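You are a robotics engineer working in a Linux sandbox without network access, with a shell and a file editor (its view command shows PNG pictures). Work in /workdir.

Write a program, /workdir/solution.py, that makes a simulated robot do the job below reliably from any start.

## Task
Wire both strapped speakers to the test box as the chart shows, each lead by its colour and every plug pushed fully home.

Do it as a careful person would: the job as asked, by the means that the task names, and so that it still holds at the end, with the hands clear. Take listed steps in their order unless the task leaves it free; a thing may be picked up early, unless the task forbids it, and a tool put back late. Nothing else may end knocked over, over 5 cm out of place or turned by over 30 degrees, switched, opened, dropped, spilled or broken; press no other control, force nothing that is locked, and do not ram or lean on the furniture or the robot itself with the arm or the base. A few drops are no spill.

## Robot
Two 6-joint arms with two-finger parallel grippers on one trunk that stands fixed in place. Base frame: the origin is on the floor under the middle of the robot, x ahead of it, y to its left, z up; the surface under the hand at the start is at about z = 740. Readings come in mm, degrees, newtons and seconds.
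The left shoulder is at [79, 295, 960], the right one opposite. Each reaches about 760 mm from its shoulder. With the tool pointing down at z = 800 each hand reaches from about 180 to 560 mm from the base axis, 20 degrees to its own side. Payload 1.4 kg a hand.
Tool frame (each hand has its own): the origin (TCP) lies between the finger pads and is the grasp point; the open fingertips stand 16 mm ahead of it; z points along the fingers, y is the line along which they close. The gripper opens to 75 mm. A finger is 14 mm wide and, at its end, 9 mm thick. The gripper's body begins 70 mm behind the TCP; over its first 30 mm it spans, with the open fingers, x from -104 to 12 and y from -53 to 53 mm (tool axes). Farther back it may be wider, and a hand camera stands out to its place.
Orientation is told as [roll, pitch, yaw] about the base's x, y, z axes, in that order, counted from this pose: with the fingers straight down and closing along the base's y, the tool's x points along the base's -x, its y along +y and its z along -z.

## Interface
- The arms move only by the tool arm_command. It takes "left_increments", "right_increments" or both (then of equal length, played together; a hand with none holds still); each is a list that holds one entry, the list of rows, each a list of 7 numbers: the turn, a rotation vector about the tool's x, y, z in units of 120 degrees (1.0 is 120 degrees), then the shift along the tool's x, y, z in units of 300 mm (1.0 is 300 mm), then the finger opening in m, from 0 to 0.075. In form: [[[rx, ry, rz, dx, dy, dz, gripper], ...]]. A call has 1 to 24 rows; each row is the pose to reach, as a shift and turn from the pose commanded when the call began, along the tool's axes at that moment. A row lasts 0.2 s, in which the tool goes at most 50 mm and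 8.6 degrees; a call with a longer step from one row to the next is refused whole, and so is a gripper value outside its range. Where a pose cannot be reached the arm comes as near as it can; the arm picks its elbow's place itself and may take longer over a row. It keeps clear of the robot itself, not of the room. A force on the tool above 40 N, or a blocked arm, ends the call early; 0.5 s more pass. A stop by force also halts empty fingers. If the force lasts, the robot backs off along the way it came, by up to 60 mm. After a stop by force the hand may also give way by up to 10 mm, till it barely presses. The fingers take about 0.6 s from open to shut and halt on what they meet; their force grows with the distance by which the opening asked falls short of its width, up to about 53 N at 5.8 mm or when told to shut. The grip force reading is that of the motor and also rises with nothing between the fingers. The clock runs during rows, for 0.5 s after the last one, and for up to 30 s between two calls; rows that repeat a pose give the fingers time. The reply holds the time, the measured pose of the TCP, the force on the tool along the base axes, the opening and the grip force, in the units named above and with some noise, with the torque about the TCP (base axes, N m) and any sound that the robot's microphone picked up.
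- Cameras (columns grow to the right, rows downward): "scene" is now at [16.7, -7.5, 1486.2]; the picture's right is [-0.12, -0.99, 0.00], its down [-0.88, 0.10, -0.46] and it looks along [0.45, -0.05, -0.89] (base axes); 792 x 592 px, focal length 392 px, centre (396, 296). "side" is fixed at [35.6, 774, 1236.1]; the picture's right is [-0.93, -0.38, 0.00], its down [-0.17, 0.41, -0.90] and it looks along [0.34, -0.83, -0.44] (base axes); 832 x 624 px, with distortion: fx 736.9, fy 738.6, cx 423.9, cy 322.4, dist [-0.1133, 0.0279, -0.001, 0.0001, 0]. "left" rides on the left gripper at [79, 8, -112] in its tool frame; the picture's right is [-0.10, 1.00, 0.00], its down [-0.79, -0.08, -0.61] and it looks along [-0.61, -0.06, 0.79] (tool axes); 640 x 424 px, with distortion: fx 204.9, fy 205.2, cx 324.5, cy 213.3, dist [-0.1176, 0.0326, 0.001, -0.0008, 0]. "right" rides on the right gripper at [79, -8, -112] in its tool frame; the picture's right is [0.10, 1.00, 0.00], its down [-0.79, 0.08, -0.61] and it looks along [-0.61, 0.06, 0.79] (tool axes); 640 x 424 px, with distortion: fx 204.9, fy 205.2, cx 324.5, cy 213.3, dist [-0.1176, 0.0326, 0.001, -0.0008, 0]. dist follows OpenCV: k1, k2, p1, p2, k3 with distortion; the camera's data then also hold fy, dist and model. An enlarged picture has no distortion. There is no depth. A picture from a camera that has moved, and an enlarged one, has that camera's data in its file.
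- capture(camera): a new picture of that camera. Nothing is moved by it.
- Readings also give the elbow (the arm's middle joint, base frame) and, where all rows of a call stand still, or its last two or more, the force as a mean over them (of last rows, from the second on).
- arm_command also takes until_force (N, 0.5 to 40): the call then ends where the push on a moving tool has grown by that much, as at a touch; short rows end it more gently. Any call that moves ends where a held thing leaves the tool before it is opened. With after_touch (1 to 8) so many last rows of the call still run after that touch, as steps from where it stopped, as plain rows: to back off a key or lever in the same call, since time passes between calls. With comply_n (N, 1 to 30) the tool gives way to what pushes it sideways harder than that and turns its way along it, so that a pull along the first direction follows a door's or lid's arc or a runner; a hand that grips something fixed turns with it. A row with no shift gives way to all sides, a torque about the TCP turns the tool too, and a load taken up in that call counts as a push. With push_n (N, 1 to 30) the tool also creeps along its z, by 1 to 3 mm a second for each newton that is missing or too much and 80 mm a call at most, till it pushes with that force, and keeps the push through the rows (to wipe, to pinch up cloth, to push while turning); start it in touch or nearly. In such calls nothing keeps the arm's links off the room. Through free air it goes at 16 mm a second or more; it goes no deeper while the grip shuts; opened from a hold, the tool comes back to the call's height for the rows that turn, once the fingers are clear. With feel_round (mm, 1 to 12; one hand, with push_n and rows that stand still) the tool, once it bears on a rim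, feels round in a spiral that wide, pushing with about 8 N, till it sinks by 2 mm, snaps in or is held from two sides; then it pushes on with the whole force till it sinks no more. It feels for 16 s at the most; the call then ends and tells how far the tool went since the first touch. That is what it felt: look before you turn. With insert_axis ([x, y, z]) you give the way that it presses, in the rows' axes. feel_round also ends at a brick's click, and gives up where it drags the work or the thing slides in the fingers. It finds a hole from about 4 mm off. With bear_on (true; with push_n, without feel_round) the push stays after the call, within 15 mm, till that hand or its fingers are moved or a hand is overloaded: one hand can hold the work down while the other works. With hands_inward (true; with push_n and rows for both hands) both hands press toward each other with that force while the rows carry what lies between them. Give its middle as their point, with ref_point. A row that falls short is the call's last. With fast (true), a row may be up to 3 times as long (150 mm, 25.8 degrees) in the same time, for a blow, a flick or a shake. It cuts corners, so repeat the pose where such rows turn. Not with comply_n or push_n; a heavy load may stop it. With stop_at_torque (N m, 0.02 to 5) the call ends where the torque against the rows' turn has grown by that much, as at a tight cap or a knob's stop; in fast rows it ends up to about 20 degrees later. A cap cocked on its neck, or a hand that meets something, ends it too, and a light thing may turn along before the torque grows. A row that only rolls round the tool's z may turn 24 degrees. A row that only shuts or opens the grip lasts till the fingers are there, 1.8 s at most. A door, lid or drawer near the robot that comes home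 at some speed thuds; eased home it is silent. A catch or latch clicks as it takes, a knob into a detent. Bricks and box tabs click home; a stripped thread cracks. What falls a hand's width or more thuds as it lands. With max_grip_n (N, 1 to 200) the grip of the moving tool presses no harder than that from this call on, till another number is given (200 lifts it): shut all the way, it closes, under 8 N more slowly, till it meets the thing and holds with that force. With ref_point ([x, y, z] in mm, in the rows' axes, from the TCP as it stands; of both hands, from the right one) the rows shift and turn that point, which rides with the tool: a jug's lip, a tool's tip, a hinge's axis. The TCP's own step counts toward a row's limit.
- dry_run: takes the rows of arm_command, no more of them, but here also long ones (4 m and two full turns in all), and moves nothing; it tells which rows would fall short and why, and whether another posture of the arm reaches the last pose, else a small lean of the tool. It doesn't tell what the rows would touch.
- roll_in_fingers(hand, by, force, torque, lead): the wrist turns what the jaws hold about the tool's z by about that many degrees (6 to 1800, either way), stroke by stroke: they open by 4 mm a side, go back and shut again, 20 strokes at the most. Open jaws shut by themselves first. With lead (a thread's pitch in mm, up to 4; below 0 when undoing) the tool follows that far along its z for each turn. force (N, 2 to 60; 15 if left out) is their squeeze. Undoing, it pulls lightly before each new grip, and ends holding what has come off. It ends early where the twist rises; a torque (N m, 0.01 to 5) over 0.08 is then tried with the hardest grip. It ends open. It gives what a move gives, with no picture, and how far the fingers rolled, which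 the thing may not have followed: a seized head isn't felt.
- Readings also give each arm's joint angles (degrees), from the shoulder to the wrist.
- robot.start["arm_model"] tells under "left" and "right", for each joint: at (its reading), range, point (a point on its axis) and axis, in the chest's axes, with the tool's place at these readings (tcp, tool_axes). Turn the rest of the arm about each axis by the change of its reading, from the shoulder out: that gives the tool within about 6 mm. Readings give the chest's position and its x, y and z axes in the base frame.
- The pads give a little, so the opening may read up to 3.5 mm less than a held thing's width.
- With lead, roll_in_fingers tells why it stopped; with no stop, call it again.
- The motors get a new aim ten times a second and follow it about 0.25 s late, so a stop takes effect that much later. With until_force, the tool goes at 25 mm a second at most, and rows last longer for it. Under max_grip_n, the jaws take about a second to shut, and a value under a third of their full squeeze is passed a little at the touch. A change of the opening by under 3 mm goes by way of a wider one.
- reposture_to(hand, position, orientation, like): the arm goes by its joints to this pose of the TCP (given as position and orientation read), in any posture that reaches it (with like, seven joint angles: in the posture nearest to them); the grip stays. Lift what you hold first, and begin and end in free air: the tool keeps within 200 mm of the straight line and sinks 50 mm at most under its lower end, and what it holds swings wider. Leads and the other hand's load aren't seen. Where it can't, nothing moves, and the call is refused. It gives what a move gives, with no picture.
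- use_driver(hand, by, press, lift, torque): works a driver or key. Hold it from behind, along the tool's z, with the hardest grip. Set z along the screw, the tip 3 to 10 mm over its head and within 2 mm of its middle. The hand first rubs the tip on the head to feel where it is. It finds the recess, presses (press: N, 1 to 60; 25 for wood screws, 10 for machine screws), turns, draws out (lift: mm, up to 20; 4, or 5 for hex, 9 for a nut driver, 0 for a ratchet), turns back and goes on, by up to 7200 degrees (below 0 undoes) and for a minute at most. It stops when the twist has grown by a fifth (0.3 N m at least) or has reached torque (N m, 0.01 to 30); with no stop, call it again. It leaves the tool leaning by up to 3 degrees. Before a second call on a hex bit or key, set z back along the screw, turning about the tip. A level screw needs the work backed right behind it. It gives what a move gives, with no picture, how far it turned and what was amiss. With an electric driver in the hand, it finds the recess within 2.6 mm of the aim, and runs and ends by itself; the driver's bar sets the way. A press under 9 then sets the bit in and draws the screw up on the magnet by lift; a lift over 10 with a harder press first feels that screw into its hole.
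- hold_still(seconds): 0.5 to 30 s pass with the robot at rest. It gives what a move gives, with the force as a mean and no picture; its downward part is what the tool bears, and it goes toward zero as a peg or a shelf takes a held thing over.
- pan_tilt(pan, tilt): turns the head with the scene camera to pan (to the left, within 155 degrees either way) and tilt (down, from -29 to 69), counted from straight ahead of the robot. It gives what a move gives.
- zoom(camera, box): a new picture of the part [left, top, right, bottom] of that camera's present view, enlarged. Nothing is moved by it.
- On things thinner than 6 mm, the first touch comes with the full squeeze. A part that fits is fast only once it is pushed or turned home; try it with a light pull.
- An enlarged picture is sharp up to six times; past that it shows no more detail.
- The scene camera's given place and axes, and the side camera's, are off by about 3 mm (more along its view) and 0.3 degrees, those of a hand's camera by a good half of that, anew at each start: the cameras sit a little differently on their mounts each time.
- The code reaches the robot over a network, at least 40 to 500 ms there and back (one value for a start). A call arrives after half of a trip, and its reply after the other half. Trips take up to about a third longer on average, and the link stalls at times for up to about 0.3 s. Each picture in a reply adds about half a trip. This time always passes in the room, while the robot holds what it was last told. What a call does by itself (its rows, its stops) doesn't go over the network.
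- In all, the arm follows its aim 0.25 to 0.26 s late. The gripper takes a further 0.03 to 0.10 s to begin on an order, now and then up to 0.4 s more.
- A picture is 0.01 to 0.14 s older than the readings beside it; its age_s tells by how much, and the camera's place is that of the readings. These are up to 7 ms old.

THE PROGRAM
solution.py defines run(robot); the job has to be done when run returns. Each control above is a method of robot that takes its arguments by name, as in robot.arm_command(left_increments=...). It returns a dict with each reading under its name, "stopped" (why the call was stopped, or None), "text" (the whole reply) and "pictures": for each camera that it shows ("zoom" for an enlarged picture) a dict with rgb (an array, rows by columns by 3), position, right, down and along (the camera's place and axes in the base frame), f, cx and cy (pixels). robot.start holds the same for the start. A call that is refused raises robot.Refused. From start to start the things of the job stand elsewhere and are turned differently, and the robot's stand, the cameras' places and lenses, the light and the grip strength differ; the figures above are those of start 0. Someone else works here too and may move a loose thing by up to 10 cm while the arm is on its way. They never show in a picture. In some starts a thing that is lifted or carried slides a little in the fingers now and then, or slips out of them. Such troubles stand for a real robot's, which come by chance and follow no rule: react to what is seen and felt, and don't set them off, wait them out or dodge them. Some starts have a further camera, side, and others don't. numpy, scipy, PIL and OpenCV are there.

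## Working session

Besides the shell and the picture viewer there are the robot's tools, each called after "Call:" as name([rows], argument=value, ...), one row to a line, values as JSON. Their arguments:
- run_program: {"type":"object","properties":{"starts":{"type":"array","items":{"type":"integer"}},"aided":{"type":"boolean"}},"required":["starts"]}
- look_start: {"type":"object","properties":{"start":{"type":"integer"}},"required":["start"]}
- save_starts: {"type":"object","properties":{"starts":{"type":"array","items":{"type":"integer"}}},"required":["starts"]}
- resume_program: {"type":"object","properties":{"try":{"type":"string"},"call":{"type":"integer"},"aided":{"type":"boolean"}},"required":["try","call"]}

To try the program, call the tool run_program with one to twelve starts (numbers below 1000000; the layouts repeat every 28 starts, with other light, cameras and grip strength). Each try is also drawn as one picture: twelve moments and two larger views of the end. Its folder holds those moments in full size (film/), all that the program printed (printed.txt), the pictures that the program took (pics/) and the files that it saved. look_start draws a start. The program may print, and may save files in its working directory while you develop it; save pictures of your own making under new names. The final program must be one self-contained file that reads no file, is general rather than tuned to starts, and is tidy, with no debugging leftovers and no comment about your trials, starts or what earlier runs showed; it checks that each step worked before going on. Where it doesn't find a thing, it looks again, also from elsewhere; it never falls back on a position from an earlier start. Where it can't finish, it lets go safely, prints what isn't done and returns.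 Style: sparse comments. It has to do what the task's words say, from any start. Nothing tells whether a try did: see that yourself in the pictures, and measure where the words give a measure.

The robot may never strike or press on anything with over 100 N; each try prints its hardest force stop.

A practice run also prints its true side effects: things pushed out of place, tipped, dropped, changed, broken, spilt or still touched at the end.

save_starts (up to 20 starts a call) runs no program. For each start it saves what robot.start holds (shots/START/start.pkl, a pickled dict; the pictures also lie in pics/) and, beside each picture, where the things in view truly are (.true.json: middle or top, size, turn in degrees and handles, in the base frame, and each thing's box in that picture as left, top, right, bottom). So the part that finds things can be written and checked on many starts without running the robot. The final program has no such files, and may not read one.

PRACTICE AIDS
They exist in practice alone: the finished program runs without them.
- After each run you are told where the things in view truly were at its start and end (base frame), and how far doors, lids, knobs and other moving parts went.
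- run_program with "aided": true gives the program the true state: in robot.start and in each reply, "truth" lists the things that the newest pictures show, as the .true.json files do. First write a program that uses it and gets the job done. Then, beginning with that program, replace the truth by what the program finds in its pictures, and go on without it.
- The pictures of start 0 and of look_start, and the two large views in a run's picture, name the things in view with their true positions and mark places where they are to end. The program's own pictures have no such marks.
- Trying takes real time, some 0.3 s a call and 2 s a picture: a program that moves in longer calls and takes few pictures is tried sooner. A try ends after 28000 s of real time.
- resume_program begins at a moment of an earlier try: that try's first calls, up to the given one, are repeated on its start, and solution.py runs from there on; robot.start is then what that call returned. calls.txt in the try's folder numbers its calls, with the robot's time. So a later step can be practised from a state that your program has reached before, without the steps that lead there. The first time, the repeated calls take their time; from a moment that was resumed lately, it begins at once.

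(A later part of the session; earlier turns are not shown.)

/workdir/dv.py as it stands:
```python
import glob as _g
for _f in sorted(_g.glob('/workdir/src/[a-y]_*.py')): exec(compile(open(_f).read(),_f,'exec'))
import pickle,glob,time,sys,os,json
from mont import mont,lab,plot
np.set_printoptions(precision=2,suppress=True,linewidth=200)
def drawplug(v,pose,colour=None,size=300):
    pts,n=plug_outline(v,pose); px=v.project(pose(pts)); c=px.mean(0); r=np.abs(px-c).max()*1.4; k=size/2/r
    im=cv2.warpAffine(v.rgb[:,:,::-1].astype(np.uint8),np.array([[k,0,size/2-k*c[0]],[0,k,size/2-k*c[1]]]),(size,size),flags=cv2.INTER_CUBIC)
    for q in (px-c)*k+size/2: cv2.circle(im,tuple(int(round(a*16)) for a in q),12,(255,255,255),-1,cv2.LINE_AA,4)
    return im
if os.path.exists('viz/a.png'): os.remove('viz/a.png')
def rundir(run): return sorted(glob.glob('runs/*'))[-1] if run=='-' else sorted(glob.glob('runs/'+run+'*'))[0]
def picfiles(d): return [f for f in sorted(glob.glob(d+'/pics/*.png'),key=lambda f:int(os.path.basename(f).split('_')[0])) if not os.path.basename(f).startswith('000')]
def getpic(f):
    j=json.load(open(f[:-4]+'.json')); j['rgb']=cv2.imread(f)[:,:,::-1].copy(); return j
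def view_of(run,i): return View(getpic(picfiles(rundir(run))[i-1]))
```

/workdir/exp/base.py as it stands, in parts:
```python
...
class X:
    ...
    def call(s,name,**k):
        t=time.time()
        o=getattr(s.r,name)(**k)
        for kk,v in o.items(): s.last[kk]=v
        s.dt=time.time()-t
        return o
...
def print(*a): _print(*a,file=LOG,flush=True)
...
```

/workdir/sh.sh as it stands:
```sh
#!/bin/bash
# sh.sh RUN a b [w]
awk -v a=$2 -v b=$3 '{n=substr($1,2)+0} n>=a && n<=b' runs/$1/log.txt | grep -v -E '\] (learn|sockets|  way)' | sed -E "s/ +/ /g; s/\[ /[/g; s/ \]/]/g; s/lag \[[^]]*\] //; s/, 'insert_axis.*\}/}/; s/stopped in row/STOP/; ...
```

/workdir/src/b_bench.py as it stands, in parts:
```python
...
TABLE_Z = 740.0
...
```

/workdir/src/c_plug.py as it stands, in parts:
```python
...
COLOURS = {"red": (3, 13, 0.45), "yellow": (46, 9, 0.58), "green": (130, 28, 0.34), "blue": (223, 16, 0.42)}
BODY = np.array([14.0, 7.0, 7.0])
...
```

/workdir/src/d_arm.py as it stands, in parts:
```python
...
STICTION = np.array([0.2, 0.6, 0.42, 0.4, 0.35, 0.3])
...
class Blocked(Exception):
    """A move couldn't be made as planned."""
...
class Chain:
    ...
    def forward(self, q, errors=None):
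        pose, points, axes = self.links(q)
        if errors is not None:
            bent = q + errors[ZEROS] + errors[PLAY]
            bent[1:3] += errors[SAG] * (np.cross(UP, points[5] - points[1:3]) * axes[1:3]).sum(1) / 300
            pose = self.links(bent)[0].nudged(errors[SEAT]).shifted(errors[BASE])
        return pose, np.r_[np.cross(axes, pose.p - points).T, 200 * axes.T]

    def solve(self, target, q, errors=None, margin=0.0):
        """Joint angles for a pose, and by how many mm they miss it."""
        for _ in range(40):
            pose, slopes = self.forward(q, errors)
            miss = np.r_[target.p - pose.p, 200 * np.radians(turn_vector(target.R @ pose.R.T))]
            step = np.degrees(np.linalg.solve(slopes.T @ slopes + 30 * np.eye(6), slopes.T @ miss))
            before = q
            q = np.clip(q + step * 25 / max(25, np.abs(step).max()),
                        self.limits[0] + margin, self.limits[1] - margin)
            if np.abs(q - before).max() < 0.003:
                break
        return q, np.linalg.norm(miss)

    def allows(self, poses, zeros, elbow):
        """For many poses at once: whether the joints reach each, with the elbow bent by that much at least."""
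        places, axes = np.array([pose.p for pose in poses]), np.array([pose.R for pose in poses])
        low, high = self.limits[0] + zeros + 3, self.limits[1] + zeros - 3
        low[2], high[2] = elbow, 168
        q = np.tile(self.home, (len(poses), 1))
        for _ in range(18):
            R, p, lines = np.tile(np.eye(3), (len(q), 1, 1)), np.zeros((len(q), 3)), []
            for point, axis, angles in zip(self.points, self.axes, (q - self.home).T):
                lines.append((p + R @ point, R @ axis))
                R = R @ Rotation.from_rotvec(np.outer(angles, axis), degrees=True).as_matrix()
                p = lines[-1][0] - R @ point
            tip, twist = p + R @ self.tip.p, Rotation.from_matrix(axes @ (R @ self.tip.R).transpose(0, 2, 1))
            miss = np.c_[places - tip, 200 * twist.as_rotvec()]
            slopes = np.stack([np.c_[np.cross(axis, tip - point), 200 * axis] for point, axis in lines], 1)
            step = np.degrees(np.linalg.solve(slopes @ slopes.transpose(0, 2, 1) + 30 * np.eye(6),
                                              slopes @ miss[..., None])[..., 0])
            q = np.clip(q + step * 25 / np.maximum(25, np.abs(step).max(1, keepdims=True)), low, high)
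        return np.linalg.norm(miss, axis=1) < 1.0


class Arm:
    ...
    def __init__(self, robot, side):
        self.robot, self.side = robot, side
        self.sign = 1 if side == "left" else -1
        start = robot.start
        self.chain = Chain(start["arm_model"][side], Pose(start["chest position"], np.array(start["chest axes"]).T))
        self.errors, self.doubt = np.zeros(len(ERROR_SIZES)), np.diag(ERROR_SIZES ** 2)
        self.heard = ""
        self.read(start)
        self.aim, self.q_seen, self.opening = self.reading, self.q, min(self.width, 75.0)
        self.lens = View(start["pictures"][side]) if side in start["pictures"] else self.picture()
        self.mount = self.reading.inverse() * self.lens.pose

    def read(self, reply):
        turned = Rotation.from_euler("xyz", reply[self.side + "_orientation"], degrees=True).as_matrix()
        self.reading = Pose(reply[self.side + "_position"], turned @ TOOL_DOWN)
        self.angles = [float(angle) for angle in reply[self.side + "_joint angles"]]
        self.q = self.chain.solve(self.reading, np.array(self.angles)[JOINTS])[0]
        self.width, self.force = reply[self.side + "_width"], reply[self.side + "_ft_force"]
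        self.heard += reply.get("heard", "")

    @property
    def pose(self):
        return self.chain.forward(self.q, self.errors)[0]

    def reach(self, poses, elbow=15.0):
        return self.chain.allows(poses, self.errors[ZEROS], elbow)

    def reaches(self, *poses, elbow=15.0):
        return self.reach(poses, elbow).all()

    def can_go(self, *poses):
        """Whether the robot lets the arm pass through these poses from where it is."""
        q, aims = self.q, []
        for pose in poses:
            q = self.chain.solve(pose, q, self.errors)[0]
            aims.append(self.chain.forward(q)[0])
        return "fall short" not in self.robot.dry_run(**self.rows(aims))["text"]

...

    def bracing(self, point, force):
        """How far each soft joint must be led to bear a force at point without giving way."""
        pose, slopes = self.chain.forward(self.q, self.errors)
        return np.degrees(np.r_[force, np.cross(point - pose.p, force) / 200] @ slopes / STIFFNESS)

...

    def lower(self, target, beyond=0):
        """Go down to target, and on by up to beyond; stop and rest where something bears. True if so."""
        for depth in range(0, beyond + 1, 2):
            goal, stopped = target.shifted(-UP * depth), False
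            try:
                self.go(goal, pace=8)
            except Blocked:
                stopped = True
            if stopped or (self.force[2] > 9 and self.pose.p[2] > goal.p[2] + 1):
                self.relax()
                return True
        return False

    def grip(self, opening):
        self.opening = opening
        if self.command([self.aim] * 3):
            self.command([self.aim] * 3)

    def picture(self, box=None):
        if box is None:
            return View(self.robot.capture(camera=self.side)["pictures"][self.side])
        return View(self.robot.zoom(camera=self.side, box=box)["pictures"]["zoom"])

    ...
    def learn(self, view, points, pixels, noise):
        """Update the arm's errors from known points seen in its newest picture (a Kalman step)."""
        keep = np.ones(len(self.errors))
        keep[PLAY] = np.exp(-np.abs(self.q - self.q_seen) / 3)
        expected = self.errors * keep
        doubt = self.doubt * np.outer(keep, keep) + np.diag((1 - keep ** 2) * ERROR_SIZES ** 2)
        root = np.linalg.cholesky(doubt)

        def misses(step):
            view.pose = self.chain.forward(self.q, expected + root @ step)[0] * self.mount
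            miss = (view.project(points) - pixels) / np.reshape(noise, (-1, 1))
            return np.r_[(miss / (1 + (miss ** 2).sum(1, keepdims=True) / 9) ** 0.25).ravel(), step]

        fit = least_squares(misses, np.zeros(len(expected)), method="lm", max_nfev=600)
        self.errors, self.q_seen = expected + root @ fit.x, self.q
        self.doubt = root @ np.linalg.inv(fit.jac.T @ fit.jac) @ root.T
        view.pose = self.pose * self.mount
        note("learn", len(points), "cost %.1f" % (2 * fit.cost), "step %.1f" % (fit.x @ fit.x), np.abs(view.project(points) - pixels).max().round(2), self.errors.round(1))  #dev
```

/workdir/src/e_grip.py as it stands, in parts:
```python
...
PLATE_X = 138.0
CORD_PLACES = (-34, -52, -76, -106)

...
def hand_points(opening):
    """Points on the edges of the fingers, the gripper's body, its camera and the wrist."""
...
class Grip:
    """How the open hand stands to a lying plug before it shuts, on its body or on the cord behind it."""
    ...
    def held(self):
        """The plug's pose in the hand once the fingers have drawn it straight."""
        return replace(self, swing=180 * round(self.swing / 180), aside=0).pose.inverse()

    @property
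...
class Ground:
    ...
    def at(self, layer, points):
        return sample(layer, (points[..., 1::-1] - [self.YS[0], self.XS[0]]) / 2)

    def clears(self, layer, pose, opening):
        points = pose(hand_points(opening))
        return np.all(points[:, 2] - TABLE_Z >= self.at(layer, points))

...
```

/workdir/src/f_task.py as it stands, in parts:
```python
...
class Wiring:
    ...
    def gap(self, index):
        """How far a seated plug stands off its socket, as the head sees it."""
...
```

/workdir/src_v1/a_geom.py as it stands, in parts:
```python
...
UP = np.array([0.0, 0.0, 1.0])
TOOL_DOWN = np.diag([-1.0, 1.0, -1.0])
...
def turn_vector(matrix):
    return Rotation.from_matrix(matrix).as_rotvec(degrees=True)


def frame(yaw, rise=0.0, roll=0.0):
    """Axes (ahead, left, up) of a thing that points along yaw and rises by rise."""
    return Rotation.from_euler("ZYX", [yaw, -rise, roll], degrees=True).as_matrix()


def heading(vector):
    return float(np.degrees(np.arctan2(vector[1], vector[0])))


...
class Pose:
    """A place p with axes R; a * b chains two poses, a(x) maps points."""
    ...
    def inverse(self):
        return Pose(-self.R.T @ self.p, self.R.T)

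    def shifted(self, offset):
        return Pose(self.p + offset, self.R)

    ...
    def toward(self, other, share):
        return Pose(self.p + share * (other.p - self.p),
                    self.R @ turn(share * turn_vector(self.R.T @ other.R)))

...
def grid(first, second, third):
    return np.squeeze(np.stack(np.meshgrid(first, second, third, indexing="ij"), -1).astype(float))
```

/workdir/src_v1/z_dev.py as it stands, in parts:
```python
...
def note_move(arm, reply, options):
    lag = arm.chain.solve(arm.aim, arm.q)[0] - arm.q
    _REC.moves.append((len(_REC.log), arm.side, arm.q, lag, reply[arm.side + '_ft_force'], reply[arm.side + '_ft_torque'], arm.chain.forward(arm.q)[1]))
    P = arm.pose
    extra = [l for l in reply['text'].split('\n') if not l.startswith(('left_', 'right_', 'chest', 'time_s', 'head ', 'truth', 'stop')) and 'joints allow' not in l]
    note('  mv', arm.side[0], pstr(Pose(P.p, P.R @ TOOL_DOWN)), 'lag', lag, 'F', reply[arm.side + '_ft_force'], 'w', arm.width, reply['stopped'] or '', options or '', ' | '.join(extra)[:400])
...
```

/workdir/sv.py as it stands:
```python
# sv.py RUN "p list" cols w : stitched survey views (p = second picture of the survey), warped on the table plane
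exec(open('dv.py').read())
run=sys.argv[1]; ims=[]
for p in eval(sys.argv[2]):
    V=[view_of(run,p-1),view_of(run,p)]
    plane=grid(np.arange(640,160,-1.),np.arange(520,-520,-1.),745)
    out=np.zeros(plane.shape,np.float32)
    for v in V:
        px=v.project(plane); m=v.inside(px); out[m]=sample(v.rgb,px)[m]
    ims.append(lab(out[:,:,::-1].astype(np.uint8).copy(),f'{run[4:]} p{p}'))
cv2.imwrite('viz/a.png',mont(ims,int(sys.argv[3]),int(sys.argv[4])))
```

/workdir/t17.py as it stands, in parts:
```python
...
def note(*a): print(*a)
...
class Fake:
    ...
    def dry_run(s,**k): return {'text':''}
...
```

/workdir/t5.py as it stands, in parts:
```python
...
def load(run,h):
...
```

View /workdir/viz/a.png

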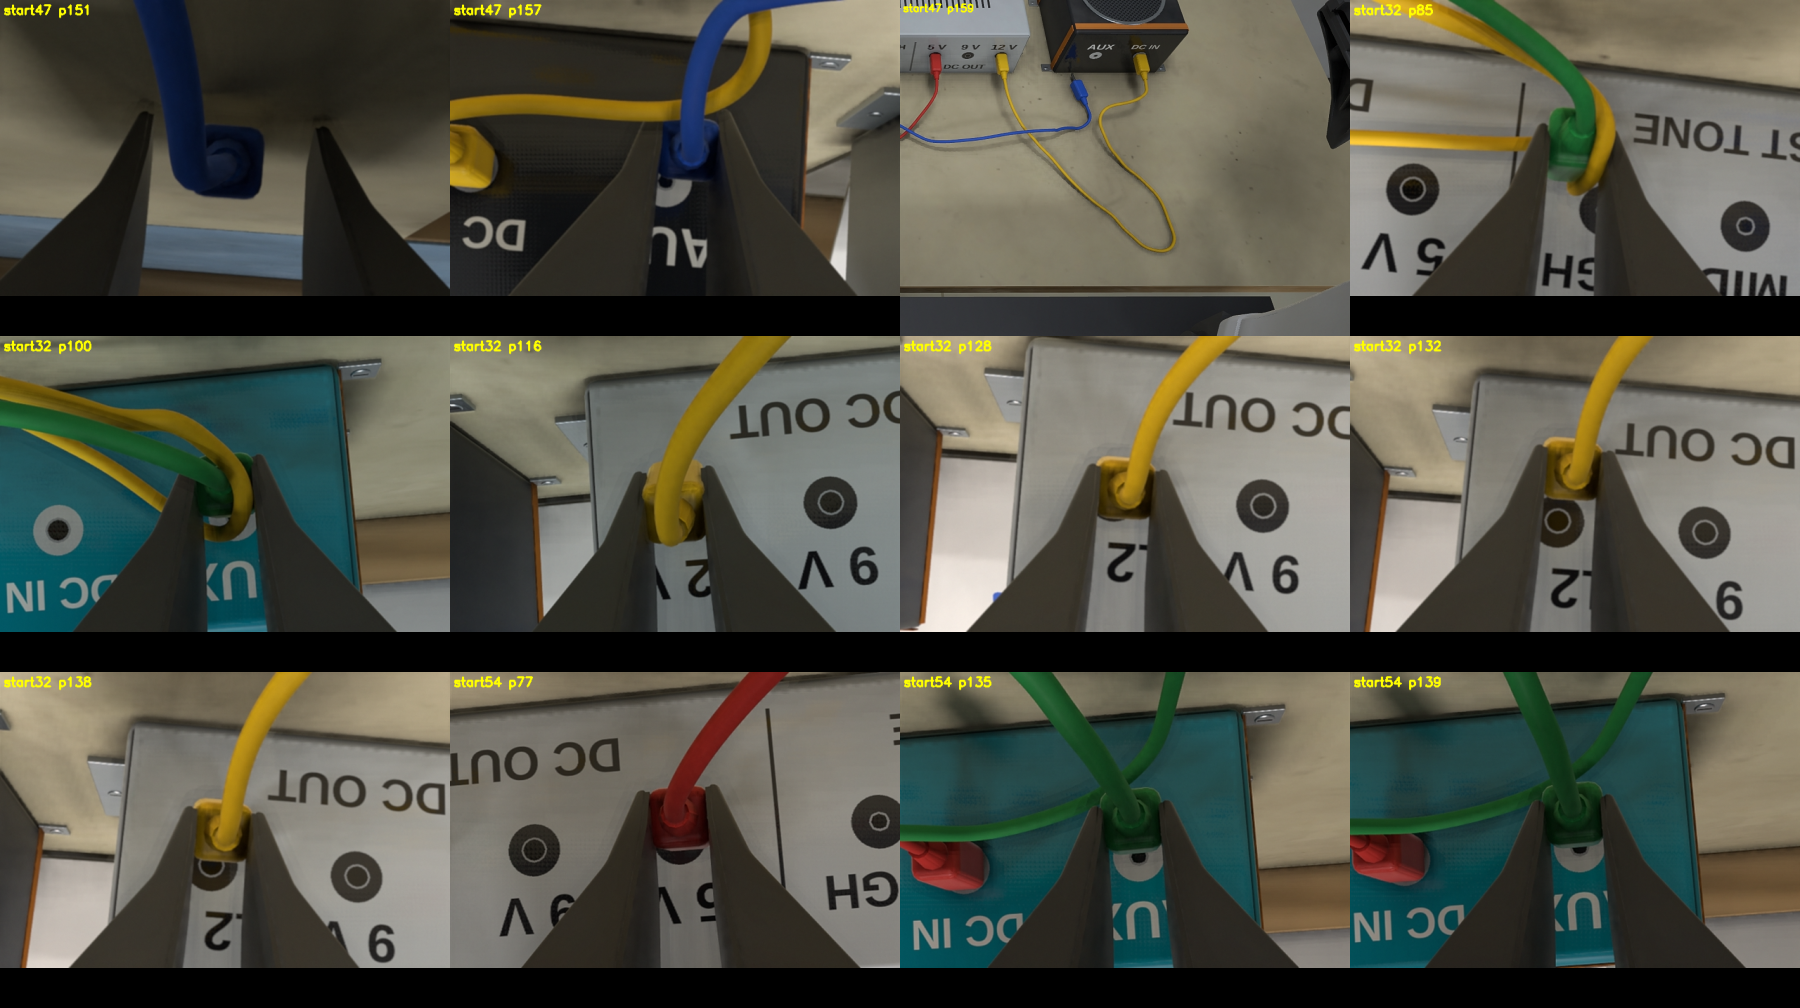

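```bash
cd /workdir; cat > t19.py <<'E'
# true pose of the held plug in the (estimated) hand frame, per hold
exec(open('dv.py').read())
import re
def holds(d):
    st,log,moves=pickle.load(open(d+'/rec.pkl','rb')); out=[];cur=[]
    for l in open(d+'/log.txt'):
        m=re.match(r'\[(\d+) p\d+\]\s+mv (.) \[([^\]]*)\] ypr\[([^\]]*)\].* w ([\d.]+)',l)
        if 'PLAN' in l: col=l.split('PLAN')[1].split()[0]; direct='None [' not in l
        if not m: continue
        i=int(m[1]); w=float(m[5]); y,p,r=map(float,m[4].split()); P=Pose(np.array(m[3].split(),float),frame(y,p,r)@TOOL_DOWN)
        if 11.5<w<14 and 'col' in dir() and direct:
            T=[t for t in log[i-1][2].get('truth',[]) if t['name'].startswith(col) and 'plug' in t['name']]
            if T:
                t=min(T,key=lambda t:np.linalg.norm(t['centre']-P.p)); N=P*Grip().held
                cur.append((i,N.inverse()(t['centre']),t['tilt']-90,p-46,'snap' in l,'push_n' in l))
        elif cur: out.append((col,cur)); cur=[]
    return out
for d in sorted(glob.glob('runs/'+sys.argv[1]+'*')):
    print(d)
    for col,c in holds(d):
        c2=[x for x in c if not x[5]]
        k=next((j for j,x in enumerate(c) if x[5]),len(c)); 
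        pre=c[:max(k-3,1)]
        a=np.array([x[1] for x in pre]); 
        if len(pre)>3 and (np.ptp(a,0).max()>3.5 or max(abs(x[2]) for x in pre[2:])>4 or not any(x[4] for x in c)):
            print('  ',col,'snap' if any(x[4] for x in c) else 'NO',' '.join('%d:%s%+d/%+.0f'%(x[0],x[1].round().astype(int),x[2],x[3]) for x in [pre[j] for j in sorted({0,1,2,min(4,len(pre)-1),len(pre)-1})]))
E
python t19.py 019
```

```text
runs/019_start28
   blue snap 63:[ 3  2 -3]+0/+0 64:[ 2  3 -3]+0/-0 65:[ 4  0 -2]+0/+0 70:[ 2 -2 -3]+0/-0 78:[ 3 -2 -1]+1/+0
   yellow snap 122:[-2 -3  2]+0/+0 123:[-1 -2  1]+0/-0 124:[ 4 -3  1]+0/-0 129:[ 2 -2  0]+0/-0 138:[ 3 -2  2]+2/+0
   blue snap 192:[ 5  0 -2]-2/+0 193:[ 5  0 -2]-2/+0 194:[ 4 -1  1]-2/-0 199:[ 3 -2  0]-3/-0 207:[ 4 -2  1]+0/+2
   yellow snap 255:[-2 -4 -2]+0/+0 256:[-1 -2 -2]+0/-0 257:[ 3 -2  0]+1/+0 262:[ 2 -2 -1]+1/+0 270:[ 2 -2  1]+0/-1
   red snap 294:[-2  2 -9]+0/+0 295:[ -1   1 -10]+0/-0 296:[ 4  0 -6]+1/-0 301:[ 2 -3 -6]+1/-0 309:[ 3 -3 -4]+3/-0
   green snap 329:[ 3 -3 -2]+0/+0 330:[ 2 -2 -2]+0/+0 331:[ 6 -3 -1]+1/+0 336:[ 4 -1  0]+1/-0 344:[ 5 -2  0]+1/+0
   red snap 396:[-3  4 -3]-2/+0 397:[-3  3 -5]-2/-1 398:[ 1 -3  0]-1/-0 403:[ 1 -2 -1]+0/-0 412:[ 1 -3  0]+0/+1
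   green snap 470:[ 6 -3 -3]-2/+0 471:[ 4 -4 -3]-2/+0 472:[ 5 -2  0]-2/-0 477:[ 5 -2 -1]-3/-1 487:[ 6 -3  1]+1/+3
runs/019_start29
   blue snap 58:[-1 -6 -1]+0/+0 59:[-2 -4 -2]+0/-0 60:[-2  1  0]+0/-0 65:[-2 -1 -1]+0/-0 74:[-2 -1  1]+1/+0
   yellow snap 95:[-2 -1  0]+0/-0 96:[-3  0 -1]+0/-0 97:[-2 -4  1]+1/+0 102:[-5 -2  0]+1/+0 112:[-4 -1  1]+1/+0
   blue snap 199:[-2 -4 -1]+0/+0 200:[-3 -3 -2]+0/+0 201:[-3 -1  1]+0/-0 206:[-2 -2  0]-1/-0 216:[-3 -1  2]+0/+1
   red snap 238:[-2 -4 -8]-1/-0 239:[-2 -5 -9]-2/-0 240:[-4  2 -7]+0/-0 245:[-7 -1 -6]+0/-0 255:[-6 -1 -5]+1/+0
   red snap 280:[-3 -2 -6]-1/+0 281:[-1 -3 -6]-1/+0 282:[-9 -3 -2]+0/+0 285:[-8  0 -3]+0/-0 297:[-8 -1 -2]+0/-1
   green snap 320:[ -2  -2 -10]+0/+0 321:[ 1 -2 -9]+0/+0 322:[-3 -2 -6]+2/-0 325:[-5  0 -6]+2/-0 336:[-4 -2 -5]+1/-1
runs/019_start31
   blue snap 94:[-1 -3 -3]+0/-0 95:[-2 -3 -4]+0/-0 96:[-4  2  0]+1/-0 101:[-4  1 -1]+1/-0 110:[-3  2  0]+1/-0
   yellow snap 134:[-1  0 -2]+0/+0 135:[-1  0 -2]+0/+0 136:[-3 -2 -2]+0/-0 141:[-4 -1 -3]+0/-0 149:[-4 -1 -1]+0/+0
   green snap 234:[ 2  0 -3]+0/+0 235:[ 4  2 -3]+0/+0 236:[-1 -2 -3]+1/+0 241:[-3 -1 -2]+0/-0 251:[-2  0  0]+1/+0
   red snap 446:[-5 -3 -2]+0/+0 447:[-6 -2 -2]+0/+0 448:[-7  2  1]+1/-0 453:[-8  1  0]+1/+0 462:[-8  3  0]+1/-1
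   green snap 511:[-2  0 -6]-1/+0 512:[-2 -2 -7]-2/-1 513:[-4  1  0]-1/-1 518:[-3  0  2]-1/-0 528:[-4  0  1]+0/+1
runs/019_start32
   yellow snap 59:[ 3 -4 -2]+0/+0 60:[ 3 -4 -2]+0/+0 61:[ 5  1 -1]+0/-0 66:[ 4  3 -2]+0/+0 74:[ 5  3 -1]+1/+1
   blue snap 199:[5 7 0]+0/+0 200:[ 4  5 -1]-1/-0 201:[6 3 0]-1/-1 206:[6 4 0]-1/-0 214:[6 3 0]+0/+0
   yellow snap 372:[ 2 -3 -6]+2/+0 373:[ 2 -2 -7]+1/-0 374:[ 3  2 -3]+1/-0 379:[ 2  2 -6]+1/-0 387:[ 2  1 -6]+0/-2
   green NO 407:[ 6 -3 -2]+1/+0 408:[ 6 -1 -2]+1/+0 409:[ 6  0 -2]+0/-1 414:[5 3 0]-2/-3 424:[5 2 0]-4/-6
   green snap 466:[ 6  7 -1]-8/+0 467:[ 5  5 -3]-8/+0 468:[3 5 0]-8/-0 473:[ 2  4 -1]-8/+0 482:[3 2 0]+0/+8
   yellow NO 535:[-10   6  -1]-27/-0 536:[-10   5  -2]-28/-1 537:[-2  5  0]-27/+0 542:[-4  3  1]-26/+0 552:[-4  4  0]-19/+7
   yellow NO 580:[ 8  7 -3]-15/+0 581:[ 8  5 -3]-15/+0 582:[ 8  6 -2]-15/-0 587:[10  2 -3]-15/+0 682:[12 -3 -3]-15/+0
   yellow snap 708:[ 5 -5  1]-1/+1 709:[ 3 -5  1]-7/-5 710:[5 1 1]-2/-0 715:[2 3 0]-3/-1 725:[2 3 2]+1/+3
   yellow snap 892:[ 9  2 -1]+0/+0 893:[ 8 -1 -1]-1/-0 894:[ 6  4 -1]+0/+0 899:[7 3 0]-1/-0 907:[6 4 0]+2/+2
   yellow snap 932:[ 4 -9 -1]+0/-0 933:[ 4 -8 -2]+0/-0 934:[7 2 0]+1/-0 939:[6 3 1]+0/-0 947:[7 3 1]+1/-0
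   green snap 1018:[-5  2 -3]+0/+0 1019:[-4  1 -4]+0/+0 1020:[ 5  3 -1]+1/+0 1025:[ 6  3 -2]+1/-0 1033:[ 6  3 -1]+0/-0
   red snap 1081:[-5  4 -2]+0/+0 1082:[-5  3 -3]-1/-1 1083:[6 6 0]+0/-0 1088:[4 2 0]+1/+0 1096:[4 3 0]+0/-0
   red snap 1134:[-6  6 -2]+0/+0 1135:[-6  5 -2]+0/-0 1136:[2 4 1]+0/-0 1141:[2 3 0]+0/-0 1150:[2 4 1]+0/-0
runs/019_start35
   blue snap 122:[-3  0 -1]+0/+0 123:[-2  0 -2]+0/+0 124:[ 7 -1  1]+4/-0 127:[ 6 -3  1]+4/-0 138:[ 6 -3  2]+0/-4
   blue snap 274:[ 9  2 -6]+0/-0 275:[ 8  2 -7]+0/-0 276:[ 9 -2 -5]+0/-0 281:[ 8 -2 -5]-1/-0 323:[ 9 -2 -4]+0/+0
   yellow snap 344:[ 0 -7 -2]+0/+0 345:[ 0 -5 -2]+0/-0 346:[4 0 0]+0/-0 351:[ 3 -1 -1]+0/-0 360:[ 4 -1  0]+1/+0
   green NO 381:[ 2 -8 -9]+0/+0 382:[  3  -7 -10]-1/+0 383:[13 -6 -8]+0/-2 388:[10  3 -6]-1/-4 395:[11  3 -7]+1/-0
   green snap 416:[10 -1  0]+0/+0 417:[ 9 -1  0]+0/-0 418:[ 7  4 -1]+1/-0 423:[ 8 -2 -2]+1/-0 433:[ 8 -1 -2]+1/-0
   red snap 459:[ 2  1 -6]+1/+0 460:[ 4  0 -5]+4/+0 461:[11  0 -4]+5/+1 466:[ 8 -4 -4]+5/-0 475:[ 9 -3 -2]+2/-3
   yellow snap 498:[ 2 -9 -3]-1/+0 499:[ 1 -7 -3]-2/-0 500:[ 4 -3 -1]-2/-1 505:[ 3 -1 -1]-1/-0 514:[ 4 -1  0]+0/+1
runs/019_start38
   blue snap 60:[ 3 -1  1]-1/-0 61:[ 2 -1  0]-1/-1 62:[3 1 0]+0/-0 67:[ 3 -1  0]-1/-0 75:[ 2 -1  1]+1/+1
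   red snap 117:[-3  1 -2]+0/+0 118:[-4  1 -3]-1/-0 119:[ 0  2 -2]+0/-0 124:[-3  0 -1]+0/-0 134:[-2  0  0]+0/+0
   red snap 164:[-2  0 -4]+0/+0 165:[-2  0 -4]+0/+0 166:[-1 -1  0]+0/-0 171:[-2 -2 -2]+0/-0 181:[0 1 0]+1/+0
runs/019_start41
   blue snap 84:[-3  3 -2]+0/+0 85:[-3  2 -3]+0/+0 86:[ 6  4 -1]+0/-0 91:[7 4 0]+1/-0 100:[7 4 0]+1/+0
   red snap 120:[-5  4 -5]+0/+0 121:[-5  2 -4]+0/+0 122:[ 3  6 -4]+0/-1 127:[ 3  3 -4]+1/+0 135:[ 3  3 -3]+1/+0
   green snap 156:[ 6 -3  0]+1/+0 157:[ 6 -3 -1]+1/+0 158:[ 6  1 -1]+3/-0 163:[ 3  4 -1]+4/-0 171:[5 4 1]+3/-3
runs/019_start45
   yellow snap 61:[2 3 0]+0/+0 62:[ 1  2 -1]-1/-0 63:[1 1 0]+0/-0 68:[-2  4 -1]+0/-0 78:[-1  5  0]+1/+0
   blue snap 137:[-5 -2  0]+0/+0 138:[-4 -3 -1]+0/+0 139:[-1  6 -1]+0/-0 144:[-1  3 -1]+0/-0 154:[-1  4  1]+0/+0
   blue snap 221:[ 2  1 -2]-9/-0 222:[ 1  1 -3]-9/-0 223:[1 4 0]-9/-0 228:[ 0  4 -1]-10/-0 238:[1 4 0]-1/+8
runs/019_start47
   yellow snap 176:[-4 -7 -1]+1/+0 177:[-4 -7 -2]+1/+0 178:[ 5 -4 -1]+1/-0 183:[ 4  1 -1]+1/-0 191:[ 5 -2 -1]+0/-1
   yellow snap 216:[-4 -8 -1]+2/+0 217:[-3 -6 -2]+2/-0 218:[ 7 -1 -1]+3/+0 223:[ 6 -2 -2]-1/-0 231:[ 6 -2 -1]+0/+0
   blue snap 253:[ 8  1 -1]-2/+0 254:[ 6  2 -2]-2/-0 255:[ 8 -4 -1]+0/-0 260:[ 7 -2 -1]+0/+0 269:[ 7 -2 -1]+0/+0
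   red snap 289:[0 5 1]+0/+0 290:[0 4 0]+0/-0 291:[7 1 0]+0/-0 296:[ 4 -3  1]+0/+0 304:[ 6 -2  1]-1/-1
   red snap 326:[ 1  5 -2]+0/+0 327:[ 1  5 -2]+0/+0 328:[ 6 -3 -1]+0/-0 333:[ 5 -3 -2]-1/-0 341:[ 5 -3 -3]+0/-0
   green snap 362:[ 3 -8 -3]+0/+0 363:[ 2 -6 -2]+0/+0 364:[ 7 -1 -2]+0/-0 369:[ 4  0 -3]+0/-0 377:[ 6 -1 -2]+1/+0
   green snap 428:[ 6  2 -2]-1/+1 429:[ 6  3 -2]-1/+1 430:[ 6 -3  0]-1/+1 435:[ 6 -2 -1]-1/+0 445:[ 6 -2  0]+0/+2
   blue NO 708:[-3 -6 -5]-14/+0 709:[-3 -5 -5]-15/-1 710:[ 6 -1  0]-12/-0 715:[ 6 -2  1]-13/-0 724:[ 5 -2  0]-5/+7
   blue snap 752:[ 6 -4 -1]-1/+0 753:[ 5 -1 -1]-2/+0 754:[ 6  1 -1]-2/-0 759:[ 6 -3 -1]-2/-0 767:[ 6 -2  0]+0/+2
runs/019_start49
runs/019_start51
   blue snap 60:[ 5  4 -2]+0/-0 61:[ 3  5 -2]-1/-0 62:[ 7 -3  2]+0/-0 67:[ 8 -3  1]+0/+0 77:[ 8 -1  1]+0/+0
   yellow snap 96:[ -2 -11   0]+0/+0 97:[ -1 -10  -2]+0/+0 98:[10 -5 -2]-1/-0 103:[ 7 -3 -1]+0/-0 113:[ 7 -3 -1]+1/+0
   blue snap 169:[12 -4 -3]+0/+0 170:[12 -3 -5]-1/+0 171:[10 -3  0]-1/-0 176:[ 8 -4 -3]-1/+0 184:[ 9 -3 -1]+0/+1
   red snap 232:[ 3  8 -3]-1/+0 233:[ 3  7 -2]-1/-0 234:[ 8  1 -1]+0/-1 239:[ 7 -3 -1]+0/+0 249:[ 8 -2  0]+0/+0
   red snap 270:[ 2  8 -2]+0/+0 271:[ 2  8 -2]+0/+0 272:[ 7 -4 -1]+0/-0 277:[ 8 -2  0]+1/+0 286:[ 7 -3  1]+1/-0
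   yellow snap 307:[  0 -10  -5]+0/+0 308:[  0 -10  -6]-1/-1 309:[ 8 -3 -1]+1/-0 314:[ 7 -3 -1]+1/+0 323:[ 7 -3  0]+1/-0
   green snap 376:[10 -5 -2]-1/-0 377:[10 -4 -3]-1/-0 378:[11 -3  0]-1/-0 383:[11 -3 -1]-1/+0 392:[11 -3 -1]+1/+2
   green snap 435:[ 7 -8 -3]+0/+0 436:[ 7 -8 -3]-1/-0 437:[11 -1  0]-1/-0 442:[11 -3  1]-1/-0 467:[10 -2  1]+1/+2
runs/019_start54
   yellow snap 60:[-3 -6 -2]+1/+0 61:[-3 -5 -3]+0/-0 62:[ 2 -3  0]+1/-0 67:[ 3 -3  0]+1/+0 75:[ 2 -3  0]+1/-0
   yellow snap 98:[-3 -7 -2]+1/+0 99:[-3 -6 -2]+0/-1 100:[ 3 -3  0]+1/-0 105:[ 2 -2 -1]+2/+0 115:[ 2 -2  0]+0/-1
   blue snap 136:[5 4 0]+1/+0 137:[6 3 0]+0/-0 138:[8 0 0]+0/-0 143:[ 5 -2 -1]+0/-0 153:[ 5 -2 -1]+1/-0
   red snap 278:[ 1  4 -1]-8/+0 279:[ 1  5 -1]-8/-0 280:[ 5  1 -2]-8/-0 285:[ 2 -1 -2]-8/-0 295:[ 3 -1 -1]-8/-0
   red snap 318:[ 1  4 -1]+0/+0 319:[ 0  5 -2]+0/+0 320:[ 3 -1  0]+0/+0 325:[ 3 -1 -1]+0/-0 335:[ 3 -1  0]+1/+0
   green snap 557:[ 7 -4 -6]-8/+0 558:[ 6 -4 -7]-8/+0 559:[ 6 -2 -4]-8/+0 564:[ 5 -3 -4]-8/-0 572:[ 6 -3 -3]-7/+1
```

```bash
cd /workdir; python - <<'E'
import pickle
st,log,moves=pickle.load(open('runs/019_start35/rec.pkl','rb'))
for i in (203,207,208,209,210,211):
    print(i,[(t['centre'],t.get('tilt'),t.get('top_z')) for t in log[i-1][2].get('truth',[]) if t['name'].startswith('blue')])
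E
./sh.sh 019_start35 186 202 140 | grep -v mv; grep -c GAP runs/019*/log.txt | tr '\n' ' '; grep -h GAP runs/019*/log.txt | awk '{print $5,$6}' | tr -d '[' | awk '{printf "%s ",$1}'; python sv.py 019_start35 "[43,50,87,95]" 2 800
```

```text
203 [([304.0, 136.0, 769.0], None, 810.0), ([438.0, 65.0, 788.0], 90, None), ([363.0, 8.0, 810.0], 92, None)]
207 [([303.0, 127.0, 754.0], None, 788.0), ([438.0, 65.0, 788.0], 90, None), ([368.0, -1.0, 748.0], 92, None)]
208 [([306.0, 143.0, 753.0], None, 788.0), ([438.0, 65.0, 788.0], 90, None), ([372.0, -7.0, 751.0], 98, None)]
209 [([306.0, 139.0, 762.0], None, 824.0), ([438.0, 65.0, 788.0], 90, None), ([365.0, -7.0, 835.0], 119, None)]
210 [([314.0, 154.0, 752.0], None, 788.0), ([438.0, 65.0, 788.0], 90, None), ([389.0, 11.0, 747.0], 90, None)]
211 [([314.0, 154.0, 752.0], None, 788.0), ([438.0, 65.0, 788.0], 90, None), ([389.0, 11.0, 747.0], 90, None)]
[186 p43] PLAN blue [296.4 100.1 747.] ypr[-121.6 -0. -0.] left Grip(tilt=46, roll=0, swing=0, opening=25, aside=0, ahead=-9, rise=0) None [
[189 p44] plug [1.7 3.2 0.9] ypr[0.3 -0.4 -4.3] 0.98 0.93
[191 p45] plug [0.1 -0.1 0.8] ypr[-0.1 0.7 -5.5] 1.0 0.96
[196 p46] plug low [-2.34 3.71 -0.92] [-2.3 3.8 -1.] ypr[-0.9 0.6 -1.9] 0.95
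[198 p47] plug low [-1.46 3.95 -1.15] [-2.4 3.8 -0.9] ypr[-0.2 0.4 -1.8] 0.93
[200 p48] plug low [-1.64 3.51 -0.3] [-2.8 3.8 -0.2] ypr[0.1 0.1 -1.1] 0.92
runs/019_start28/log.txt:8 runs/019_start29/log.txt:0 runs/019_start31/log.txt:0 runs/019_start32/log.txt:8 runs/019_start35/log.txt:0 runs/019_start38/log.txt:0 runs/019_start41/log.txt:0 runs/019_start45/log.txt:0 runs/019_start47/log.txt:8 runs/019_start49/log.txt:0 runs/019_start51/log.txt:0 runs/019_start54/log.txt:8 -0.6 -0.3 0.1 -0.1 -0.9 -0.7 -0.1 -0. -0.1 -0.2 -0.4 -0. -0.4 -0.4 -0.4 -0.2 0.3 -0. -0.1 -1.2 -0.1 0. -0.1 -0.8 -0.6 -0.4 0.1 -0.2 -1.2 -0.2 -0. -0.4 
```

View /workdir/viz/a.png

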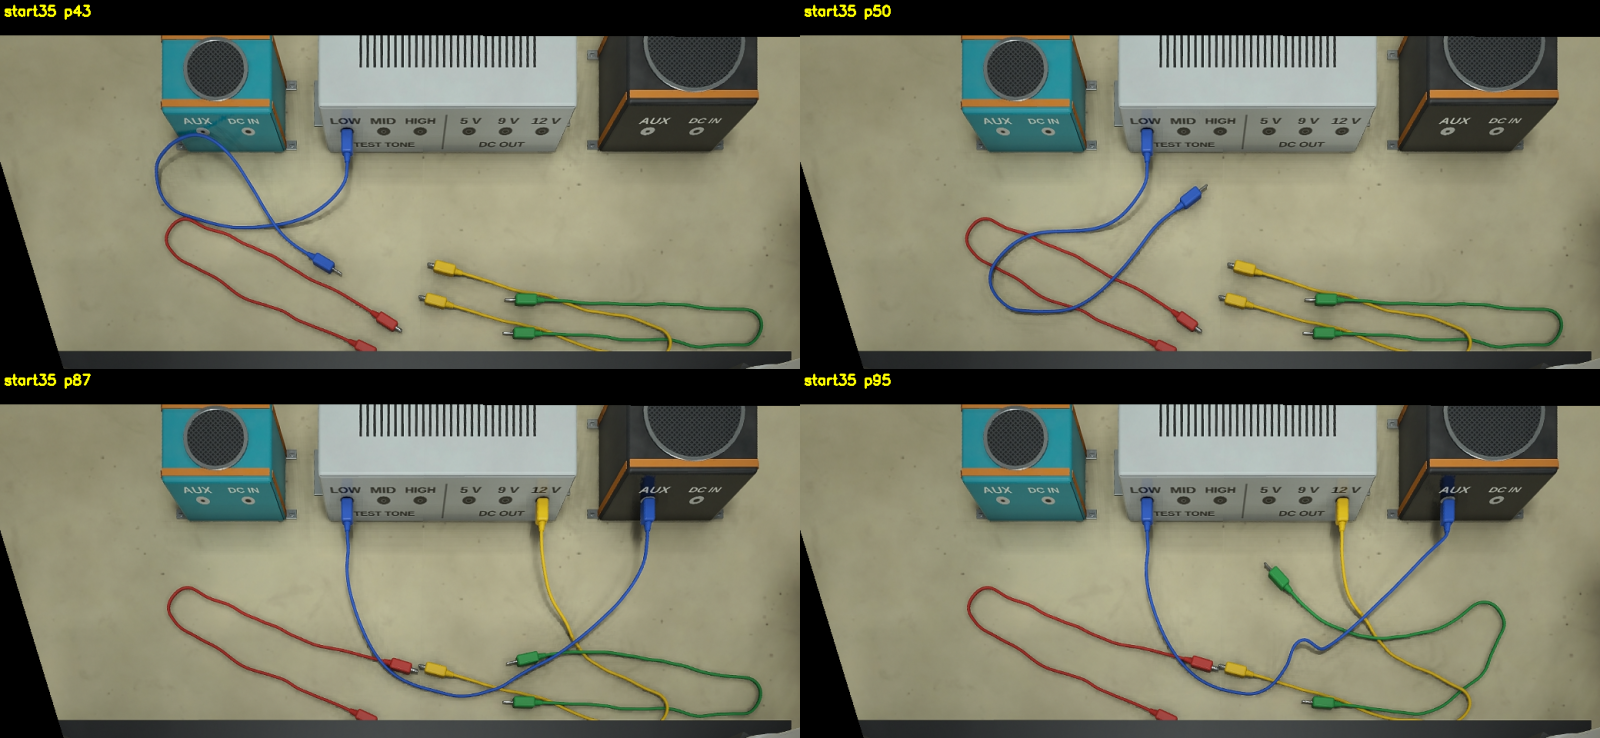

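```bash
cd /workdir; cp -r src src_v2
python - <<'E'
import re
p='src/d_arm.py'; s=open(p).read()
def rep(a,b,cnt=1):
    global s
    assert s.count(a)>=1,a
    s=s.replace(a,b,cnt)
a=s.index('    def solve(self'); b=s.index('    def allows(self')
s=s[:a]+'''    def solve(self, target, q, errors=None, margin=0.0):
        """The joint angles that come nearest to a pose, and by how many mm they miss it."""
        tried = []
        for _ in range(40):
            pose, slopes = self.forward(q, errors)
            miss = np.r_[target.p - pose.p, 200 * np.radians(turn_vector(target.R @ pose.R.T))]
            tried.append((q, np.linalg.norm(miss)))
            step = np.degrees(np.linalg.solve(slopes.T @ slopes + 30 * np.eye(6), slopes.T @ miss))
            q = np.clip(q + step * 25 / max(25, np.abs(step).max()), self.limits[0] + margin, self.limits[1] - margin)
            if np.abs(q - tried[-1][0]).max() < 0.002:
                break
        return min(tried, key=lambda entry: entry[1])

'''+s[b:]
rep('''        self.heard = ""
        self.read(start)
        self.aim, self.q_seen, self.opening = self.reading, self.q, min(self.width, 75.0)
''','''        self.heard, self.aim_known = "", True
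        self.read(start)
        self.aim, self.q_seen, self.opening = self.reading, self.q, self.width
''')
rep('''    @property
    def pose(self):
        return self.chain.forward(self.q, self.errors)[0]
''','''    def pose_at(self, q):
        return self.chain.forward(q, self.errors)[0]

    @property
    def pose(self):
        return self.pose_at(self.q)

    def angles_for(self, pose, near):
        return self.chain.solve(pose, near, self.errors, margin=1.5)
''')
a=s.index('    def can_go(self'); b=s.index('    def bracing(self')
s=s[:a]+'''    def may_follow(self, path):
        """Whether the robot lets the arm pass through these joint angles."""
        aims = [self.chain.forward(q)[0] for q in path[::-(len(path) // 24 + 1)][::-1]]
        return "fall short" not in self.robot.dry_run(**self.rows(aims))["text"]

    def can_go(self, *poses):
        """Whether the arm keeps clear of the robot's own body at these poses, with a little to spare."""
        return self.may_follow([self.angles_for(pose.shifted([-6, 0, 0]), self.chain.home)[0] for pose in poses])

    def rows(self, aims):
        steps, opening = [self.aim.inverse() * aim for aim in aims], min(self.opening, 75.0) / 1000
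        rows = [[*map(float, turn_vector(s.R) / 120), *map(float, s.p / 300), opening] for s in steps]
        return {self.side + "_increments": [rows]}

    def command(self, aims, **options):
        """Send the tool through these commanded poses in one call. Returns why it stopped, if it did."""
        reply = self.robot.arm_command(**self.rows(aims), **options)
        self.read(reply)
        trouble = reply["stopped"] or ("out of reach" if "out of reach" in reply["text"] else None)
        self.aim = self.reading if trouble else aims[-1]
        self.aim_known &= not (trouble or options)
        note_move(self, reply, options)  #dev
        return trouble

    def relax(self, shift=(0, 0, 0)):
        """Take all load off the joints and make the commanded pose known again."""
        target = self.reading.shifted(shift)
        orientation = Rotation.from_matrix(target.R @ TOOL_DOWN).as_euler("xyz", degrees=True)
        try:
            reply = self.robot.reposture_to(hand=self.side, position=target.p.tolist(),
                                            orientation=orientation.tolist(), like=self.angles)
        except self.robot.Refused:
            self.command(self.steps(self.aim, target))
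            return
        self.read(reply)
        self.aim, self.aim_known = self.reading if reply["stopped"] else target, True
        note_move(self, reply, 'relax')  #dev

    @staticmethod
    def steps(first, last):
        count = int(max(np.divide(first.gap(last), (48.0, 8.3)))) + 1
        return [first.toward(last, k / count) for k in range(1, count + 1)]

    def follow(self, path):
        """Move through these joint angles, leading each joint by its friction."""
        aims, lead = [self.aim], self.chain.solve(self.aim, self.q)[0] - self.q
        for before, q in zip([self.q, *path], path):
            lead = np.clip(lead + 4 * (q - before), np.minimum(-STICTION, lead), np.maximum(STICTION, lead))
            aims += self.steps(aims[-1], self.chain.forward(np.clip(q + lead, *self.chain.limits))[0])
        for first in range(1, len(aims), 24):
            trouble = self.command(aims[first:first + 24])
            if trouble:
                raise Blocked(f"the {self.side} arm was stopped: {trouble}")

    def go(self, *targets, pace=30.0):
        """Move in straight lines, pace mm a row."""
        path = [self.q]
        for first, last in zip((self.pose, *targets), targets):
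            count = int(max(np.divide(first.gap(last), (pace, 5.5)))) + 1
            for k in range(1, count + 1):
                q, miss = self.angles_for(first.toward(last, k / count), path[-1])
                if miss > 10:
                    raise Blocked(f"the {self.side} arm's joints don't go that far")
                path.append(q)
        self.follow(path[1:])

    def paths_to(self, target):
        """Ways to a far pose, in joint angles: a straight one, bowed ones, and a plain swing of the joints."""
        start, (end, miss) = self.pose, self.angles_for(target, self.chain.home)
        if miss > 10:
            return
        count = int(max(start.gap(target)[0] / 35, np.abs(end - self.q).max() / 6)) + 1
        shares = np.arange(1, count + 1) / count
        swing = self.q + np.outer(shares, end - self.q)
        for bow in ([0, 0, 0], [0, 0, 60], [50, 0, 0], [80, 0, 80], [-50, 0, 0]):
            places = start.p + np.outer(shares, target.p - start.p) + np.outer(np.sin(np.pi * shares), bow)
            path, misses = zip(*[self.angles_for(Pose(p, self.pose_at(q).R), q) for p, q in zip(places, swing)])
            if max(misses) < miss + 3:
                yield path
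        yield swing

'''+s[b:]
a=s.index('    def lower(self'); b=s.index('    def picture(self')
s=s[:a]+'''    def lower(self, target, beyond=0):
        """Go down to target, and on by up to beyond; stop where something bears. True if so."""
        for depth in range(0, beyond + 1, 2):
            goal = target.shifted(-UP * depth)
            try:
                self.go(goal, pace=3)
            except Blocked:
                self.relax()
                return True
            if self.force[2] > 9 and self.pose.p[2] > goal.p[2] + 1:
                return True
        return False

    def grip(self, opening):
        self.opening = opening
        if self.command([self.aim] * 3):
            self.command([self.aim] * 3)

'''+s[b:]
rep('''        """Update the arm's errors from known points seen in its newest picture (a Kalman step)."""''','''        """Update the arm's errors from known points in its newest picture (a Kalman step), if they fit."""''')
a=s.index('        self.errors, self.q_seen = expected + root')
s=s[:a]+'''        fits = 2 * fit.cost < 25 + 3 * len(points)
        if fits:
            self.errors, self.q_seen = expected + root @ fit.x, self.q
            self.doubt = root @ np.linalg.inv(fit.jac.T @ fit.jac) @ root.T
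        note("learn", len(points), "cost %.1f" % (2 * fit.cost), "step %.1f" % (fit.x @ fit.x), fits or 'REJECTED', self.errors.round(1))  #dev
        return fits


'''
open(p,'w').write(s)
E
grep -h learn runs/019_start{28,29,31,32,35,41,45,47,49,51,54}/log.txt | awk '{n=$4; c=$6; if (c>20+3*n) print n,c; k++} END{print k}' | tr '\n' ';'
```

```text
2 165.0;1 71.9;2 131.6;1 117.2;1 31.4;5 114.7;1 105.7;1 26.3;325;
```

```bash
cd /workdir; python - <<'E'
p='src/d_arm.py'; s=open(p).read()
def rep(a,b,cnt=1):
    global s
    assert s.count(a)>=1,a
    s=s.replace(a,b,cnt)
rep('''            except Blocked:
                self.relax()
                return True
''','''            except Blocked:
                return True
''')
open(p,'w').write(s)

p='src/e_grip.py'; s=open(p).read()
rep('CORD_PLACES = (-34, -52, -76, -106)','CORD_PLACES = (-34, -52, -76, -106, -142, -184, -232, -286, -346)')
rep('''        """The plug's pose in the hand once the fingers have drawn it straight."""
        return replace(self, swing=180 * round(self.swing / 180), aside=0).pose.inverse()
''','''        """The plug's pose in the hand once the fingers have drawn it straight; a long cord counts as shorter."""
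        return replace(self, swing=180 * round(self.swing / 180), aside=0, ahead=max(self.ahead, -142)).pose.inverse()
''')
a=s.index('    def clears(self')
s=s[:a]+'''    def headroom(self, layer, pose, opening):
        points = pose(hand_points(opening))
        return np.min(points[:, 2] - TABLE_Z - self.at(layer, points))

    def clears(self, layer, pose, opening):
        return self.headroom(layer, pose, opening) >= 0

    def clutter(self, plugs, grip):
        """Area of cord, in square centimetres, that the fingers would sweep at each plug; other plugs count more."""
        length, free = (8, 4) if grip.on_cord else (10, 9.5)
        span = np.arange(-grip.opening / 2 - 10, grip.opening / 2 + 10.1, 2) + grip.aside
        patch = grid(np.arange(-length, length + 0.1, 2) + grip.ahead, span[np.abs(span) > free], 0).reshape(-1, 3)
        return 0.04 * self.at(self.litter, np.array([plug(patch) for plug in plugs])).sum(-1)

    def crossing(self, colour, plug, middle, half):
        """From 0 to 1: how surely another lead lies across this stretch of a plug or its cord."""
        points = plug(grid(np.arange(-half, half + 1, 2) + middle, np.arange(-8, 9, 2), 0))
        return min(sum(self.at(self.leads[other], points).mean() for other in COLOURS if other != colour) * half / 1.6, 1)

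    def handles(self, colour, plug):
        """Follow a plug's cord. For each place on it: where the plug would be if the cord ran straight."""
        pose, bends, found = plug * Pose([-28, 0, 0]), np.arange(-28, 29, 4), {}
        strip = grid(-np.arange(2, 15, 2), [-1.2, 0, 1.2], 0)
        for place in range(-34, min(CORD_PLACES) - 1, -6):
            options = [pose * Pose(R=frame(bend)) for bend in bends]
            shares = self.at(self.leads[colour], np.array([option(strip) for option in options])).mean((1, 2))
            best = np.argmax(shares - np.abs(bends) / 150)
            pose = options[best] * Pose([-6, 0, 0])
            if place in CORD_PLACES and shares[best] > 0.55:
                found[place] = pose * Pose([-place, 0, 0])
        return found

    def cord_end(self, colour, avoid):
        """Where a cord passes out of sight, away from the given places: a guess at a plug that wasn't found."""
        mask, plane = self.leads[colour], grid(self.XS, self.YS, TABLE_Z + BODY[2])
        pull = np.stack([ndimage.gaussian_filter(mask, 6, order) for order in ((1, 0), (0, 1))], -1)
        score = np.linalg.norm(pull, axis=2) / (ndimage.gaussian_filter(mask, 6) + 0.03) * (mask > 0.6)
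        for place in avoid:
            score *= np.clip(np.linalg.norm((plane - place)[..., :2], axis=2) / 80, 0.1, 1) ** 2
        best = np.unravel_index(score.argmax(), score.shape)
        return Pose(plane[best], frame(heading(-pull[best]))) * Pose([22, 0, 0])


'''
open(p,'w').write(s)
E
```

```text
(no output)
```

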